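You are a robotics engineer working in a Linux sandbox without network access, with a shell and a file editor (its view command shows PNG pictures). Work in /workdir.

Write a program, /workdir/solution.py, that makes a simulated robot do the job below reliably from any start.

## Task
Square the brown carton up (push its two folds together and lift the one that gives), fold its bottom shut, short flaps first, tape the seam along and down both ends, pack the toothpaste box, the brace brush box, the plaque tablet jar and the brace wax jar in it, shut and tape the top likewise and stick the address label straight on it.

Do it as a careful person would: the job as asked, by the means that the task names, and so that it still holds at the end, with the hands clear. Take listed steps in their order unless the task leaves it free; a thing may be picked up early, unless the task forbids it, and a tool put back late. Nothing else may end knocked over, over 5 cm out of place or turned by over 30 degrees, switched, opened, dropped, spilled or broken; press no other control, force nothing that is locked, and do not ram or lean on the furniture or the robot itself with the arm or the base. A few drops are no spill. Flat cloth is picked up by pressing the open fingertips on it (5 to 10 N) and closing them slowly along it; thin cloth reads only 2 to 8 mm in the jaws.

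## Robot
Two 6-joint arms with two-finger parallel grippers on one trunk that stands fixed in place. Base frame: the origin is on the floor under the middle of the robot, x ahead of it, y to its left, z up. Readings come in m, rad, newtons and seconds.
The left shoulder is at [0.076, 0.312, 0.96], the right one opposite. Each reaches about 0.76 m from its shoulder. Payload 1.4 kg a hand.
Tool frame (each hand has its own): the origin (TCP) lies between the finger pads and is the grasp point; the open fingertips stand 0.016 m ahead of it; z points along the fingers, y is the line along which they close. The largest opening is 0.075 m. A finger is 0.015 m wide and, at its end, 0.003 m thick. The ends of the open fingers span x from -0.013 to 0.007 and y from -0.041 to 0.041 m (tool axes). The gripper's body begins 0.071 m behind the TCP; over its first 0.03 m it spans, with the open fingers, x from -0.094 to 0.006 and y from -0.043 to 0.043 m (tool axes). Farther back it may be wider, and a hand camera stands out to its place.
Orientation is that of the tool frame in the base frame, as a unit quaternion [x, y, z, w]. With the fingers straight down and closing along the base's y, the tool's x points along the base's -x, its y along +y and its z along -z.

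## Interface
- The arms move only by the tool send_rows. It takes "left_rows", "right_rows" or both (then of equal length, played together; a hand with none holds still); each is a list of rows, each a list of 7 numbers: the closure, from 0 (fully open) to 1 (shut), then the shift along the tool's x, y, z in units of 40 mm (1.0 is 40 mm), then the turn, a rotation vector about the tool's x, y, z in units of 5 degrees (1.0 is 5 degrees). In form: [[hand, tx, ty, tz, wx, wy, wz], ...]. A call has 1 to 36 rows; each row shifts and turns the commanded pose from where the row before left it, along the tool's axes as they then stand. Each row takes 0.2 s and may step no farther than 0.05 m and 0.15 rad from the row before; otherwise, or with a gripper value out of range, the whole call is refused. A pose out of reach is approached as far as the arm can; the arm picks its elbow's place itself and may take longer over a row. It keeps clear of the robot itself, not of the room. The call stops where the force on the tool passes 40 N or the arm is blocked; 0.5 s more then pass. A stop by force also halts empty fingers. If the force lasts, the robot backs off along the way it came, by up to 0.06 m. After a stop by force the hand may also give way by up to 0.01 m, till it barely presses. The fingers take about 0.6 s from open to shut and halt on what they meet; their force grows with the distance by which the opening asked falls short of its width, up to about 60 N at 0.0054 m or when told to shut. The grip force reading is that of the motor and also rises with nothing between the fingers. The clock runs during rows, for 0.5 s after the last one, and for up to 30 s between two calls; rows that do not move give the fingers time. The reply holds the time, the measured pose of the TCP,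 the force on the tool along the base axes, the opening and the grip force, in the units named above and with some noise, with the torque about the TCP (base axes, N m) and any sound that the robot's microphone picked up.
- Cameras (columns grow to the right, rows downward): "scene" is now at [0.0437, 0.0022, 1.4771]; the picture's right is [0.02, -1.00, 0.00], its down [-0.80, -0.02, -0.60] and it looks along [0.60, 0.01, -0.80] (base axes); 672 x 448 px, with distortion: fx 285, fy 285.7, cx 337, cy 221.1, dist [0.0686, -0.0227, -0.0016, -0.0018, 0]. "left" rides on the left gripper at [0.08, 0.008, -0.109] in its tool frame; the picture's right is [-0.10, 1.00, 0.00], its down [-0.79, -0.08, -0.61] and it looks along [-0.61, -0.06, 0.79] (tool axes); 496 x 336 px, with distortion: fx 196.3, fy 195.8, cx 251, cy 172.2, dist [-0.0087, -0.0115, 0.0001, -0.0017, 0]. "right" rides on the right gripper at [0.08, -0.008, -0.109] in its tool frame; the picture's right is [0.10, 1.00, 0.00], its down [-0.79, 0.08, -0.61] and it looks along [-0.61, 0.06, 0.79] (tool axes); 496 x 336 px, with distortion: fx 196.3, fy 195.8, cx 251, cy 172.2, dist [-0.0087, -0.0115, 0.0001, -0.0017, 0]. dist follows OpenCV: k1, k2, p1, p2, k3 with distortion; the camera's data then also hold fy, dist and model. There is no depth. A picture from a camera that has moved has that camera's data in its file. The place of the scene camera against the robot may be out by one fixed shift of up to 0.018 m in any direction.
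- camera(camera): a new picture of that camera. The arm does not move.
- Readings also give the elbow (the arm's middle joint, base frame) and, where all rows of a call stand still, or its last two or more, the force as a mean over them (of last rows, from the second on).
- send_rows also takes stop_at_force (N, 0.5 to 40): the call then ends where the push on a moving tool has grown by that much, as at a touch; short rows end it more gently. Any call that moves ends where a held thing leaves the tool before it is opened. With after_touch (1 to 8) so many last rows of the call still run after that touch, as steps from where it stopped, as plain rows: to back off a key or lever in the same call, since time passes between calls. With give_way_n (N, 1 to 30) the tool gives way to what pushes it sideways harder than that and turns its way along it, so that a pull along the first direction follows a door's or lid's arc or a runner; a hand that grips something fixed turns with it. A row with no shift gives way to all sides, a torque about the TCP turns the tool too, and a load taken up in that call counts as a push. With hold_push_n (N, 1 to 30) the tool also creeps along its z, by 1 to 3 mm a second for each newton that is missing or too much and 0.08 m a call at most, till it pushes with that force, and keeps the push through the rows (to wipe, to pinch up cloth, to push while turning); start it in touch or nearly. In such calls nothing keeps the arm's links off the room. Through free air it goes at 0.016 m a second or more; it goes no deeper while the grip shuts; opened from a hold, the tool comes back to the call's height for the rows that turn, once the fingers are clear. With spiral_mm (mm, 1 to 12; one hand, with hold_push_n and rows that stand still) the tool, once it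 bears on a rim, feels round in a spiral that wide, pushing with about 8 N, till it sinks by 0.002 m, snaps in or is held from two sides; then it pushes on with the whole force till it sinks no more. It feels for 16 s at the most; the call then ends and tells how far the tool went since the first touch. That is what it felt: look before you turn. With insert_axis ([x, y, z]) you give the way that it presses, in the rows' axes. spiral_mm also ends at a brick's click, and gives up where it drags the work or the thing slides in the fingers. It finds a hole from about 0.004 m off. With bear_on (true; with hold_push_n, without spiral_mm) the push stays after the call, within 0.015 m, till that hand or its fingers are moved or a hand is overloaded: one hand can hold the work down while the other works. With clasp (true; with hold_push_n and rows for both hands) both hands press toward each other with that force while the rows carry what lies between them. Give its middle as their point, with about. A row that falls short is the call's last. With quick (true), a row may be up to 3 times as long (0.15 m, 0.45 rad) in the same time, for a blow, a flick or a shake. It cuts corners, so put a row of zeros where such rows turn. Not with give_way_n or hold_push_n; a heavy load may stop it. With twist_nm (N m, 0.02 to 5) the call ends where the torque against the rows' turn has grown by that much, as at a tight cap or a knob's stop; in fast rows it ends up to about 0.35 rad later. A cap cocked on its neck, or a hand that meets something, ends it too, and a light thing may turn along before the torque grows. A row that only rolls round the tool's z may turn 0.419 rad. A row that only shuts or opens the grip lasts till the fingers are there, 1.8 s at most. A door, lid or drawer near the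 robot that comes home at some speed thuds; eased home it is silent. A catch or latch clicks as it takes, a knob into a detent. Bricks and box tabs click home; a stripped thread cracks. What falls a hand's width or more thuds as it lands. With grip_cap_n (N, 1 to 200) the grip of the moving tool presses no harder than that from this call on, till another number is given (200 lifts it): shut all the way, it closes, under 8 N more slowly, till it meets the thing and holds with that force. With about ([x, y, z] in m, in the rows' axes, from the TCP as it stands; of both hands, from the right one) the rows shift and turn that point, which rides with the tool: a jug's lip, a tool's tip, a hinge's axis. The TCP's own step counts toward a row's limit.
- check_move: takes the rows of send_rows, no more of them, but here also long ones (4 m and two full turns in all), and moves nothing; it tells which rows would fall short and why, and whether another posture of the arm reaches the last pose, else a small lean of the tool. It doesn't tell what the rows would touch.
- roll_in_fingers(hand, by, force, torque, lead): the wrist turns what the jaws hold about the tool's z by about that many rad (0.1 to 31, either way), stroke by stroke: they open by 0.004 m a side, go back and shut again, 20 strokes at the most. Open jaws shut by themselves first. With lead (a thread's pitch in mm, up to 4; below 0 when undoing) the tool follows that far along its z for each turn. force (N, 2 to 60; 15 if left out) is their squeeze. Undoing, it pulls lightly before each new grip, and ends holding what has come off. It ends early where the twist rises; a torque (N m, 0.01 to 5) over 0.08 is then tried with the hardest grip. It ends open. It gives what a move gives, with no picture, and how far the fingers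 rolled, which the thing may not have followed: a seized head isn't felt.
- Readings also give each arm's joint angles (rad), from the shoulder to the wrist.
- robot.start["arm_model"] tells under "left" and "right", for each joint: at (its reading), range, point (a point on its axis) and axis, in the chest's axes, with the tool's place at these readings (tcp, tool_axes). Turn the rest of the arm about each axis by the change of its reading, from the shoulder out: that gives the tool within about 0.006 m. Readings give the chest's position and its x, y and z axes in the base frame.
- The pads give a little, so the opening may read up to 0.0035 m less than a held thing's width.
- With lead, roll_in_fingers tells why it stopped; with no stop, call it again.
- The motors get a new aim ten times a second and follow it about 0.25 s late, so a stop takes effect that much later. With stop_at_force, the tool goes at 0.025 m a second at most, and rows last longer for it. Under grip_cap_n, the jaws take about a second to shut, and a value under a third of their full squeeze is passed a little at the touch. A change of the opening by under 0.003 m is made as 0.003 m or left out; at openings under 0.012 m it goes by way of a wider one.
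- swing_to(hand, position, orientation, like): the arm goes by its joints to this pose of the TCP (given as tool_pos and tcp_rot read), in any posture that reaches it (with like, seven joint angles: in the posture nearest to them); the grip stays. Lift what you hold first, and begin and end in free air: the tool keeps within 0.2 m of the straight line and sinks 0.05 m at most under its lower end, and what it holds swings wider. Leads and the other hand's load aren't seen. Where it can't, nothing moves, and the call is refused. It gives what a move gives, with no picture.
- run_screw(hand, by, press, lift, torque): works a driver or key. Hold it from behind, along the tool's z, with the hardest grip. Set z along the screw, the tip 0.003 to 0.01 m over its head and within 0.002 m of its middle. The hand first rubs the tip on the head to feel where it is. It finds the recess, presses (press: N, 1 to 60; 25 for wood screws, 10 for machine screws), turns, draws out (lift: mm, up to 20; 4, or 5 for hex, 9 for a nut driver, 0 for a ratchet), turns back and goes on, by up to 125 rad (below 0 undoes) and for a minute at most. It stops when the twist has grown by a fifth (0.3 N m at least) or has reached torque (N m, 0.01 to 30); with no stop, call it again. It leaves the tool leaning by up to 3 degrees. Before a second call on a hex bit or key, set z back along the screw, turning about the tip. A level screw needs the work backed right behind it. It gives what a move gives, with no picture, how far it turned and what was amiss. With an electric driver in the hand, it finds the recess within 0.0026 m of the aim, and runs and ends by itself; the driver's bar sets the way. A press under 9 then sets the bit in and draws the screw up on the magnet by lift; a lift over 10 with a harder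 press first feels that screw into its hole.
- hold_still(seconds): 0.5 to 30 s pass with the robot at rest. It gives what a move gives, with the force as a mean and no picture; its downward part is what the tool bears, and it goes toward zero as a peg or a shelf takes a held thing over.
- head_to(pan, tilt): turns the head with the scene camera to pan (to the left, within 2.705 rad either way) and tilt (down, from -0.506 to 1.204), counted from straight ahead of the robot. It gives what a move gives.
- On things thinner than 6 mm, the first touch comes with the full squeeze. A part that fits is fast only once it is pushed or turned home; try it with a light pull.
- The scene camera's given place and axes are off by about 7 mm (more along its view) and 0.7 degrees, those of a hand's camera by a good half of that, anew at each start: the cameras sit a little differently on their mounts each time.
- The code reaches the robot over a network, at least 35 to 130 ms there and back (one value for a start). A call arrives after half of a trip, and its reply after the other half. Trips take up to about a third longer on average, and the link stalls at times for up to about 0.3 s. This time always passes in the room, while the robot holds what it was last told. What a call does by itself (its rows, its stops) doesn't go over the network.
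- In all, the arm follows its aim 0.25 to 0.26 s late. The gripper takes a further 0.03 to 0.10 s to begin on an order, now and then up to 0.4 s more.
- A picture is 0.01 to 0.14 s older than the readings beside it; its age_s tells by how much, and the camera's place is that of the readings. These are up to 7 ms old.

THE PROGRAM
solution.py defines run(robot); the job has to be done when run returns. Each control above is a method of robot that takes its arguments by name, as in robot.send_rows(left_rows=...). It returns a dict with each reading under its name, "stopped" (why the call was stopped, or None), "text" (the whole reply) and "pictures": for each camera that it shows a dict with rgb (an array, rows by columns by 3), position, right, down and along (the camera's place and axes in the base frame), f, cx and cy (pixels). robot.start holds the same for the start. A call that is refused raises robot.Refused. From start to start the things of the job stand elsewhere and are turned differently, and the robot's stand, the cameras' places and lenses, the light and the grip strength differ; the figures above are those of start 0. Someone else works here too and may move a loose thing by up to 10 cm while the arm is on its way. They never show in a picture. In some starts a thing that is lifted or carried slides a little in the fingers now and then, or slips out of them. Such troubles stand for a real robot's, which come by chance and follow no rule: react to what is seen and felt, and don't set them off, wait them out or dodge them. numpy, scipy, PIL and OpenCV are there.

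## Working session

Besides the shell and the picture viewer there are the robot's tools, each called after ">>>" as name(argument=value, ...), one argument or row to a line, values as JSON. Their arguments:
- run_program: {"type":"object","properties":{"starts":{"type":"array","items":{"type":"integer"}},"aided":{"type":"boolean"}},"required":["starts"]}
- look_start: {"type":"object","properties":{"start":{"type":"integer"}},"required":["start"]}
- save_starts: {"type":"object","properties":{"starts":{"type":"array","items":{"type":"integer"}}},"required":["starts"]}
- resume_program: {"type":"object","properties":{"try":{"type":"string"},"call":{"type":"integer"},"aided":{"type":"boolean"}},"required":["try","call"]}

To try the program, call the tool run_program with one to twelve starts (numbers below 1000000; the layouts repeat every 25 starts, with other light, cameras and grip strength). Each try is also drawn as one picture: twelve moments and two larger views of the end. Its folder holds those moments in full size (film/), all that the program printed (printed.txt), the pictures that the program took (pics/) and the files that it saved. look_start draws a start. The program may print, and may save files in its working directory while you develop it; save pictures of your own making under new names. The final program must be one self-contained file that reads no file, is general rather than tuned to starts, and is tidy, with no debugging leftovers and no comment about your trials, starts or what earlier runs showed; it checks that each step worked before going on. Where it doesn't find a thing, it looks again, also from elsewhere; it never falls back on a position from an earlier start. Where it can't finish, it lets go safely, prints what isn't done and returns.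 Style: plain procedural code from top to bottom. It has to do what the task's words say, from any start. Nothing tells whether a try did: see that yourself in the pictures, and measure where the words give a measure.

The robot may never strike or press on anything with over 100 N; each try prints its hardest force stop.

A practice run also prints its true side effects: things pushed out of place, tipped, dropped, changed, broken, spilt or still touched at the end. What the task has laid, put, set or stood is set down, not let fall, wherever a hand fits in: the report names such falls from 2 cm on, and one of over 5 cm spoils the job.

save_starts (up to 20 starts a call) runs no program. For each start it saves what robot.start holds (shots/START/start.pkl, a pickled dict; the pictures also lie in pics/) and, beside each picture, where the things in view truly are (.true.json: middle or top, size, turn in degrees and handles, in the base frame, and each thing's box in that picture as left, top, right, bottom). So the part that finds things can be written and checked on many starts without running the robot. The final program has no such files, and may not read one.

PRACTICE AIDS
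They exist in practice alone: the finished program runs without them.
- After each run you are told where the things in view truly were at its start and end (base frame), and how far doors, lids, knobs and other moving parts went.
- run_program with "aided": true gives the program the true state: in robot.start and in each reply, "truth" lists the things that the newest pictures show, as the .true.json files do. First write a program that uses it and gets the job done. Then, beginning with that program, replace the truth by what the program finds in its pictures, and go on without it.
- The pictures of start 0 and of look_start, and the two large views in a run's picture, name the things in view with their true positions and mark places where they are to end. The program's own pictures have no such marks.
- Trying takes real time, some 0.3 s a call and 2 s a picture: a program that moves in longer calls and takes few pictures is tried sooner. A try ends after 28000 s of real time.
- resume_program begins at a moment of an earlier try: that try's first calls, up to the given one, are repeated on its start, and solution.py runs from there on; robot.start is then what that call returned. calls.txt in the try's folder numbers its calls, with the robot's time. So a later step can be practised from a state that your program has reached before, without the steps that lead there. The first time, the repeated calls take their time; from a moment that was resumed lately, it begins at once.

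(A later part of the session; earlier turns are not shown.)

```bash
cd /workdir; cat dev/steps.py
```

```text
TABLE = 0.74
def flat_truth():
    pic("scene"); t = S.truth["brown carton"]; c = V(*t["centre"]); c[2] = TABLE
    return c, t["yaw"] + 90
def take_gun(g, yaw, reverse):
    G = rz(yaw)
    S.gp = V(-0.045 if reverse else -0.085, -0.018, -0.002); S.gR = rot([0,1,0], -20) @ DOWN @ rz(180*reverse)
    h = g + G @ S.gp; R = G @ S.gR; o = g + G @ ROLLER
    swing(right=(h + V(0,0,0.1), R, 0.3)); go(right=(h, R), dp=0.015); go(right=(None, None, 1), wait=3, grip_cap_n=200); show("grip", "right")
    go(right=[gun_cmd(o + V(0,0,0.01), G), gun_cmd(o + V(0,0,0.05), G)], dp=0.015); S.gun = (o + V(0,0,0.05), G, V(0,0,0))
def lay_gun(g, yaw):
    G = rz(yaw); o = g + G @ ROLLER
    go(right=[gun_cmd(o + V(0,0,0.05), G), gun_cmd(o + V(0,0,0.015), G)], dp=0.03)
    go(right=gun_cmd(o + V(0,0,-0.002), G, w=0), dp=0.005); go(right=(None, None, 0.3), wait=2)
    p, R = S.cmd["right"]; go(right=(p + V(0,0,0.1), R))
def drag_flat(c, yaw, c2, yaw2):
    P = {"left": V(0, 0.04, 0.01), "right": V(0, -0.17, 0.012)}; R = {"left": lean(-45, 15), "right": lean(20, 15)}
    a = {s: c + rz(yaw) @ P[s] for s in SIDES}; b = {s: c2 + rz(yaw2) @ P[s] for s in SIDES}
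    swing(**{s: at(s, a[s] + V(0,0,0.12), R[s], g=1) for s in SIDES})
    go(**{s: at(s, a[s] + V(0,0,0.025), R[s]) for s in SIDES})
    go(**{s: [at(s, a[s] - V(0,0,0.003), R[s]), at(s, a[s], R[s], (0,0,-4))] for s in SIDES}, dp=0.005)
    goal = {s: tipat(s) + b[s] - a[s] for s in SIDES}
    for _ in range(3):
        go(**{s: at(s, b[s], R[s], (0,0,-4)) for s in SIDES}, dp=0.012)
        lag = {s: (goal[s] - tipat(s)) * V(1,1,0) for s in SIDES}; print("drag lag", [np.round(lag[s]*1000) for s in SIDES])
        if max(np.linalg.norm(v) for v in lag.values()) < 0.004: break
        b = {s: b[s] + lag[s] for s in SIDES}
    go(**{s: at(s, tipat(s), R[s], (0,0,-2)) for s in SIDES}, dp=0.012)
    go(**{s: at(s, tipat(s) + V(0,0,0.06), R[s]) for s in SIDES}, dp=0.02)
def square(c, yaw, x, hold=0):
    G = rz(yaw); W = lambda *v: c + G @ V(*v); loc = lambda s: G.T @ (tipat(s) - c)
    RL = G @ lean(-90, 28, -90); RR = G @ lean(90, 18, 90); w = 0.015; zc = 0.0032
    L = lambda F, N=18: at("left", W(x, 0.108, 0.002), RL, G @ V(0, -F, -N))
    swing(left=at("left", W(x, 0.112, 0.07), RL, g=1), right=at("right", W(x, -0.262, 0.08), RR, g=1 - w/0.075))
    go(left=at("left", W(x, 0.11, 0.02), RL), right=at("right", W(x, -0.262, 0.02), RR), dp=0.02)
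    go(left=at("left", W(x, 0.108, 0.002), RL, RL[:,2]*4), right=at("right", W(x, -0.262, zc - 0.002), RR, RR[:,2]*3), dp=0.005)
    go(left=L(0), dp=0.005); z = loc("right")[2]; print("table", loc("left"), loc("right"))
    go(right=at("right", W(x, -0.232, zc - 0.002), RR, G @ V(0,3,-3)), dp=0.005); y = loc("right")[1]
    def rep(tag): tr(f"{tag} {np.round(loc('left')*1000).astype(int)}{np.round(loc('right')*1000).astype(int)}")
    rep("contact"); y = loc("left")[1] - 0.34
    def arc(th, F, N=0, ln=18, H=0):
        a = np.radians(th); d = V(0, 0.14*(1-np.cos(a)), 0.14*np.sin(a) - 0.005); u = unit(V(0,0.34,0) - d)
        return at("right", W(*(V(x,y,z) + d)), G @ lean(90, ln, 90), G @ (u*F + V(0,H,-N)))
    go(left=L(4), right=arc(2, 7, 2), dp=0.005); rep("2"); y = loc("right")[1]
    go(left=L(5), right=arc(8, 7), dp=0.005)
    go(left=L(12), right=arc(10, 18), dp=0.01, dr=0.04); rep("10")
    go(right=arc(20, 17), dp=0.006, dr=0.04); rep("20")
    go(left=L(7), right=[arc(26, 14), arc(32, 11), arc(45, 8)], dp=0.01, dr=0.04); rep("45")
    go(left=L(4, 14), right=[arc(58, 6, 0, 22), arc(70, 5, 0, 26), arc(80, 4.5, 0, 30), arc(90, 4.5, 0, 30), arc(95, 4, 3, 30)], dp=0.012, dr=0.04); rep("95")
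    go(left=[at("left", W(x, 0.13, 0.04), RL), at("left", W(x, 0.25, 0.12), RL), at("left", W(x, 0.33, 0.2), G@lean(-90,10,-90))], dp=0.03)
    go(right=[arc(105, 0, 5, 30, 1)] + [arc(t, 0, 3, 30) for t in (115, 125, 133, 139)], dp=0.012); rep("139")
    def off(): go(right=[arc(t, 0, 1, 30) for t in (130, 120, 110, 100)] + [at("right", W(x, -0.075, 0.16), G @ lean(90, 30, 90)), at("right", W(x, -0.085, 0.19), G @ lean(90, 35, 90))], dp=0.015); tr("free")
    off()
def pinchR(al, bend=0):
    a = np.radians(al)
    return rot([0,1,0], bend) @ frame_zx(V(np.cos(a), -np.sin(a), 0), V(np.sin(a), np.cos(a), 0))
def walls(*keys):
    pic("scene")
    for t in S.last["truth"]:
        if t["name"].startswith("brown") and (not keys or any(k in t["name"] for k in keys)): print("  ", t["name"][13:], t.get("centre", t.get("top")), t.get("now"), t.get("yaw"), t.get("tilt"))
def stand_up(roof, yaw, b2, yaw2, al=35, bend=30, foot=0.1205):
    """roof: centre of the wall on top; b2: foot centre after"""
    G = rz(yaw); P = V(-0.095, 0.01, 0); p0 = roof + G @ P; R0 = G @ pinchR(al, bend)
    swing(left=at("left", p0 + G @ V(-0.05, 0.02, 0.06), R0, g=0.25))
    go(left=[at("left", p0 + G @ V(-0.04, 0.015, -0.005), R0), at("left", p0 + V(0,0,-0.005), R0)], dp=0.015); tr("in")
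    go(left=at("left", p0 + V(0.004,0,0.025), R0, g=1), dp=0.004, grip_cap_n=20); tr("pinched"); show("", "left")
    c0 = roof - V(0,0,0.0715)
    def pose(f, up=0.012, over=0):
        a = np.pi/2*f; B = rz(yaw + (yaw2-yaw)*f); c = c0 + (b2 - c0)*f; c[2] = TABLE + foot*np.sin(a) + 0.0735*np.cos(a) + up
        return at("left", c + B @ rot([0,1,0], 90*f) @ (P + V(0,0,0.0715)), B @ pinchR(al, max(bend, 90*f + over)))
    go(left=[pose(f) for f in (0.1,0.2,0.33,0.5)], dp=0.015, dr=0.1); tr("half")
    go(left=[pose(f, 0.02, 8) for f in (0.65,0.8,1)], dp=0.015, dr=0.1); tr("hang"); walls("wall")
    go(left=pose(1, -0.002), dp=0.005, dr=0.04); tr("down")
    p, R = S.cmd["left"]; go(left=(p, R, 0.3), wait=4); go(left=(p - R[:,2]*0.07, R), dp=0.02); tr("free")
def box_truth():
    pic("scene"); t = S.truth["brown carton inside"]; f = S.truth["brown carton"]
    yaw = f["yaw"] + 90
    if "brown carton left wall" in [x["name"] for x in S.last["truth"]]:
        c = V(*S.truth["brown carton left wall"]["centre"]) - rz(yaw) @ V(0, 0.1, 0)
    else: c = V(*t["top"])
    c[2] = TABLE
    return c, yaw
def stroke_R(yaw, az, ln, sd, roll): return rz(yaw + az + 180) @ rot([1,0,0], sd) @ rot([0,1,0], -ln) @ DOWN @ rz(roll)
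def flap_pt(c, yaw, az, half, zc, a, side=0, r=0.05, off=0.005):
    a = np.radians(a); out = rz(yaw + az) @ V(1,0,0); n = out*np.cos(a) + V(0,0,np.sin(a)); e = -out*np.sin(a) + V(0,0,np.cos(a))
    return V(c[0], c[1], zc) + out*half + rz(yaw + az) @ V(0, side, 0) + e*r + n*off, n
def break_pair(c, yaw, zc, half, cfg, first, F):
    """cfg: side -> (azimuth of the wall, R, offset along the hinge)"""
    def pose(s, a, r, F=0, off=0.005, up=0, H=0):
        az, R, sd = cfg[s]; p, n = flap_pt(c, yaw, az, half, zc, a, sd, r, off)
        return at(s, p + V(0,0,up), R, -n*F - rz(yaw + az) @ V(H,0,0), 1)
    def rep(tag):
        m = lambda s: np.round(rz(yaw + cfg[s][0]).T @ (tipat(s) - V(c[0], c[1], zc))*1000).astype(int)
        tr(f"{tag} {m('left')}{m('right')}")
    A = first; B = "left" if A == "right" else "right"; cs = lambda a: np.cos(np.radians(a))
    swing(**{A: pose(A, 0, 0.057, 0, 0.035, 0.05), B: pose(B, 0, 0.057, 0, 0.035, 0.05)})
    go(**{A: pose(A, 0, 0.057, 0, 0.025), B: pose(B, 0, 0.022, 0, 0.025)}, dp=0.02)
    for a0 in (0, 35):
        way = [(0, 0), (12, F), (25, F), (45, 0.75*F), (65, 0.6*F)]
        go(**{A: [pose(A, a, 0.057, f) for a, f in way[:3]], B: [pose(B, a0, 0.022, H=f*cs(a)) for a, f in way[:3]]}, dp=0.005); rep("25")
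        go(**{A: [pose(A, a, 0.057, f) for a, f in way[3:]], B: [pose(B, a0, 0.022, H=f*cs(a)) for a, f in way[3:]]}, dp=0.005); rep("65")
        if a0 == 0: go(**{A: [pose(A, 50, 0.055), pose(A, 35, 0.05, 0, 0.008), pose(A, 35, 0.022, 0, 0.012)], B: [pose(B, 0, 0.022), pose(B, 0, 0.03, 0, 0.015), pose(B, 0, 0.057, 0, 0.015)]}, dp=0.01); rep("swap")
        else: go(**{A: [pose(A, 55, 0.052, 2)], B: [pose(B, 35, 0.022, 0, 0.008), pose(B, 35, 0.052, 0, 0.01), pose(B, 55, 0.052, 2)]}, dp=0.008); rep("both")
        A, B = B, A
    return pose
def seam_R(yaw, sd=30, ln=0): return rz(yaw + 270) @ rot([1,0,0], -ln) @ rot([0,1,0], -sd) @ DOWN

def gun_now():
    t = gun_truth(); return V(*t["centre"]) + rz(t["yaw"]) @ V(0.0, 0.0, 0), t["yaw"]
def gun_state(c, yaw, zc, tag=""):
    p, Gf = gun_at(); B = rz(yaw); d = B.T @ (p - V(c[0], c[1], zc)); t = B[:, 1]
    b = np.degrees(np.arctan2(-Gf[:,0] @ t, -Gf[2,0])); F = B.T @ (force("right") + V(0,0,4))
    print(f"[{S.n}] {tag} vuz={np.round(d*1000).astype(int)} b={b:.0f} F={np.round(F,1)} w={S.last['right_gripper_width']:.4f}", S.last.get("sound") or "")
def drag_top(c, yaw, c2, yaw2, z, F=2):
    P = {"left": V(0, 0.065, z), "right": V(0, -0.065, z)}; R = {"left": lean(-45, 35, -45), "right": lean(35, 35, 45)}
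    spot = lambda s, f: V(*(c + (c2 - c)*f)[:2], 0) + rz(yaw + (yaw2 - yaw)*f) @ P[s]
    swing(**{s: at(s, spot(s, 0) + V(0,0,0.08), R[s], g=1) for s in SIDES})
    go(**{s: at(s, spot(s, 0) + V(0,0,0.02), R[s]) for s in SIDES})
    go(**{s: [at(s, spot(s, 0) - V(0,0,0.003), R[s]), at(s, spot(s, 0), R[s], (0,0,-F))] for s in SIDES}, dp=0.005); tr("on top")
    off = {s: tipat(s) - spot(s, 0) for s in SIDES}; lag = {s: V(0,0,0) for s in SIDES}
    for f in (0.25, 0.5, 0.75, 1, 1, 1):
        go(**{s: at(s, spot(s, f) + lag[s], R[s], (0,0,-F)) for s in SIDES}, dp=0.008)
        e = {s: (spot(s, f) + off[s] - tipat(s)) * V(1,1,0) for s in SIDES}; lag = {s: lag[s] + 0.8*e[s] for s in SIDES}
        tr(f"turn {f} {[np.round(1000*e[s][:2]).tolist() for s in SIDES]}")
        if f == 1 and max(np.linalg.norm(v) for v in e.values()) < 0.004: break
    go(**{s: at(s, tipat(s), R[s], (0,0,-1)) for s in SIDES}, dp=0.012)
    go(**{s: at(s, tipat(s) + V(0,0,0.05), R[s]) for s in SIDES}, dp=0.02); tr("left alone")
def flip(c, yaw, F=7, pv=-0.04, ph=0.078):
    B = rz(yaw); sg = {"left": 1, "right": -1}; R = {s: lean(yaw - sg[s]*73, 65, -sg[s]*90) for s in SIDES}
    def pose(v, z, f=0, out=0): return {s: at(s, c + B @ V(v, sg[s]*(0.102 + out), z), R[s], B @ V(0, -sg[s]*f, -0.4*(f > 3)), 1) for s in SIDES}
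    def way(L): return {s: [pose(*a)[s] for a in L] for s in SIDES}
    def rep(tag): tr(f"{tag} {[np.round(1000*B.T@(tipat(s)-c)).astype(int).tolist() for s in SIDES]}")
    swing(**pose(pv, 0.22, 0, 0.06)); go(**way([(pv, ph + 0.03, 0, 0.03), (pv, ph, 0, 0.025)]), dp=0.02)
    go(**way([(pv, ph, 0, -0.004), (pv, ph, F)]), dp=0.004); rep("clasp")
    for v, z in ((pv + 0.01, 0.11), (pv + 0.02, 0.135), (pv + 0.01, 0.16), (-0.065, 0.165)):
        go(**pose(v, z, F), dp=0.006); rep("up")
    r = np.hypot(0.07 - pv, 0.174 - ph); a1 = np.degrees(np.arctan2(0.07 - pv, 0.174 - ph))
    for a in (5, 20, 35, a1):
        go(**pose(-0.07 + r*np.sin(np.radians(a)), r*np.cos(np.radians(a)) - 0.003, F), dp=0.006); rep("over")
    go(**way([(-pv, 0.174 - ph, 0), (-pv, 0.174 - ph, 0, 0.03)]), dp=0.006); rep("free")
    go(**pose(-pv, 0.2, 0, 0.07))
def tumble(c, yaw, F=7, pv=-0.035, ph=0.11, ln=83, az=72):
    B = rz(yaw); sg = {"left": 1, "right": -1}; R = {s: lean(yaw - sg[s]*az, ln, -sg[s]*90) for s in SIDES}
    def pose(v, z, f=0, out=0): return {s: at(s, c + B @ V(v, sg[s]*(0.102 + out), z), R[s], B @ V(0, -sg[s]*f, 0), 1) for s in SIDES}
    def way(L): return {s: [pose(*a)[s] for a in L] for s in SIDES}
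    def rep(tag): tr(f"{tag} {[np.round(1000*B.T@(tipat(s)-c)).astype(int).tolist() for s in SIDES]}")
    swing(**pose(pv, 0.2, 0, 0.05)); go(**way([(pv, ph + 0.03, 0, 0.03), (pv, ph, 0, 0.025)]), dp=0.02)
    go(**way([(pv, ph, 0, -0.004), (pv, ph, F)]), dp=0.004); rep("clasp")
    r = np.hypot(0.07 - pv, ph); a0 = np.degrees(np.arctan2(0.07 - pv, ph))
    for v, z in ((pv + 0.01, ph + 0.02), (pv + 0.02, ph + 0.04), (pv + 0.02, r + 0.015), (pv, r + 0.02), (pv - 0.02, r + 0.02)):
        go(**pose(v, z, F), dp=0.006); rep("up")
    for v, z in ((pv - 0.01, 0.14), (pv, 0.07 - pv - 0.003)):
        go(**pose(v, z, F), dp=0.006); rep("down")
    go(**way([(pv, 0.07 - pv, 0), (pv, 0.07 - pv, 0, 0.03)]), dp=0.006); rep("free")
    go(**pose(pv, 0.2, 0, 0.07))
def pR(yaw, cam, lam, mu): return rz(yaw + cam + 180) @ rot([0,1,0], -lam) @ DOWN @ rot([1,0,0], mu)
def things(*keys):
    pic("scene")
    for t in S.last["truth"]:
        if any(k in t["name"] for k in keys): print("  ", t["name"], np.round(1000*V(*t.get("centre", t.get("top")))).astype(int), t.get("yaw"), t.get("tilt"))
def pack(name, c, yaw, cam, v, u, z, lam, mu, w, h, pick_cam, pick_mu, shift=0, depth=0.014):
    t = S.truth[name]; p = V(*t["centre"]) + V(0, shift, 0); R = pR(0, pick_cam, lam, pick_mu); top = p[2] + h/2
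    g = 1 - min(0.075, w + 0.025)/0.075; p[2] = top - depth
    ax = rz(60) @ V(1,0,0)
    best = lambda pt, R: max(((min(margin("left", *tip(pt, rot(ax, -a) @ R))[0], 12) - a*0.01, a) for a in range(0, 45, 5)))[1]
    lean_at = lambda pt, R: rot(ax, -best(pt, R)) @ R
    over = V(min(p[0], 0.5), p[1], TABLE + 0.2); over = at("left", over, lean_at(over, R))
    swing(left=[over, at("left", p - R[:,2]*0.03 + V(0,0,0.05), R, g=g)]); pic("left")
    go(left=[at("left", p - R[:,2]*0.03, R), at("left", p, R)], dp=0.015); pic("left")
    go(left=(None, None, 1), wait=6, grip_cap_n=15); show(name[:6], "left")
    go(left=at("left", p + V(0,0,0.06), R), dp=0.02); pic("left")
    R2 = pR(yaw, cam, lam, mu); q = c + rz(yaw) @ V(v, u, z - 0.016)
    hi = V(q[0], q[1], TABLE + 0.205)
    swing(left=[over, at("left", hi, lean_at(hi, R2))]); pic("left")
    way = [V(q[0], q[1], TABLE + zz) for zz in (0.16, 0.12, 0.09, 0.07)]
    go(left=[at("left", x, lean_at(x, R2)) for x in way], dp=0.015); pic("left"); show("in", "left")
    if np.linalg.norm(meas("left")[0] - S.cmd["left"][0]) > 0.015: raise SystemExit("blocked")
    go(left=at("left", q, R2), dp=0.005); show("down", "left"); things(name)
    go(left=(None, None, 1 - (S.last["left_gripper_width"] + 0.01)/0.075), wait=3)
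    go(left=[at("left", x, lean_at(x, R2)) for x in way[::-1] + [hi]], dp=0.02); things(name); carton_truth(); pic("left")
def short_flaps(c, yaw, zc):
    az = {"left": 90, "right": 270}
    break_pair(c, yaw, zc, 0.1, {s: (az[s], stroke_R(yaw, az[s], 50, 0, 0), 0) for s in SIDES}, "right", 6.5)
    def pose(s, a, F=0, off=0.005, up=0):
        ln = np.interp(a, [55, 90, 115, 135, 150], [50, 40, 35, 28, 21])
        p, n = flap_pt(c, yaw, az[s], 0.1, zc, a, 0, 0.048, off); return at(s, p + V(0,0,up), stroke_R(yaw, az[s], ln, 0, 0), -n*F, 1)
    U = rz(yaw + 90); m = lambda s: np.round(U.T @ (tipat(s) - V(c[0], c[1], zc))*1000).astype(int)
    go(**{s: [pose(s, a, 3) for a in (70, 85, 100, 120)] for s in SIDES}, dp=0.006); tr(f"120 {m('left')}{m('right')}")
    for a in (135, 145, 150):
        go(**{s: pose(s, a, 4.5) for s in SIDES}, dp=0.004); tr(f"{a} {m('left')}{m('right')}")
    go(**{s: [pose(s, x, 0) for x in (140, 120, 100, 80)] + [pose(s, 70, 0, 0.02, 0.08)] for s in SIDES}, dp=0.01); tr("free")
def pinch_turn(c, yaw, zc, c2, yaw2, sv=-1, al=45, u=0.01):
    def pose(f, up=0, g=None):
        B = rz(yaw + (yaw2 - yaw)*f); b = c + (c2 - c)*f
        return at("left", V(b[0], b[1], zc + 0.042 + up) + B @ V(sv*0.0715, u, 0), B @ pinchR(al, 90), g=g)
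    swing(left=pose(0, 0.07, 0.3)); pic("left"); go(left=pose(0), dp=0.015)
    go(left=(None, None, 1), wait=6, grip_cap_n=25); tr("pinched")
    go(left=[pose(f, 0.003) for f in (0.25, 0.5, 0.75, 1)], dp=0.012, dr=0.07); tr("turned"); pic("left")
    go(left=(None, None, 0.4), wait=3); go(left=pose(1, 0.07), dp=0.02); tr("free")
def long_flaps(c, yaw, zc):
    RL = seam_R(yaw); RR = stroke_R(yaw, 180, 50, 0, -90); cfg = {"left": (0, RL, 0.04), "right": (180, RR, -0.04)}
    pose = break_pair(c, yaw, zc, 0.07, cfg, "left", 9)
    go(**{s: [pose(s, 75, 0.05, 5), pose(s, 90, 0.045, 9, 0.0)] for s in SIDES}, dp=0.005); tr("both down")
    go(**{s: [pose(s, 70, 0.04, 0, 0.01), pose(s, 50, 0.04, 0, 0.02), pose(s, 50, 0.04, 0, 0.04, 0.04)] for s in SIDES}, dp=0.01)
def heard(r): return "".join(l for l in r["text"].split("\n") if "heard" in l)
```

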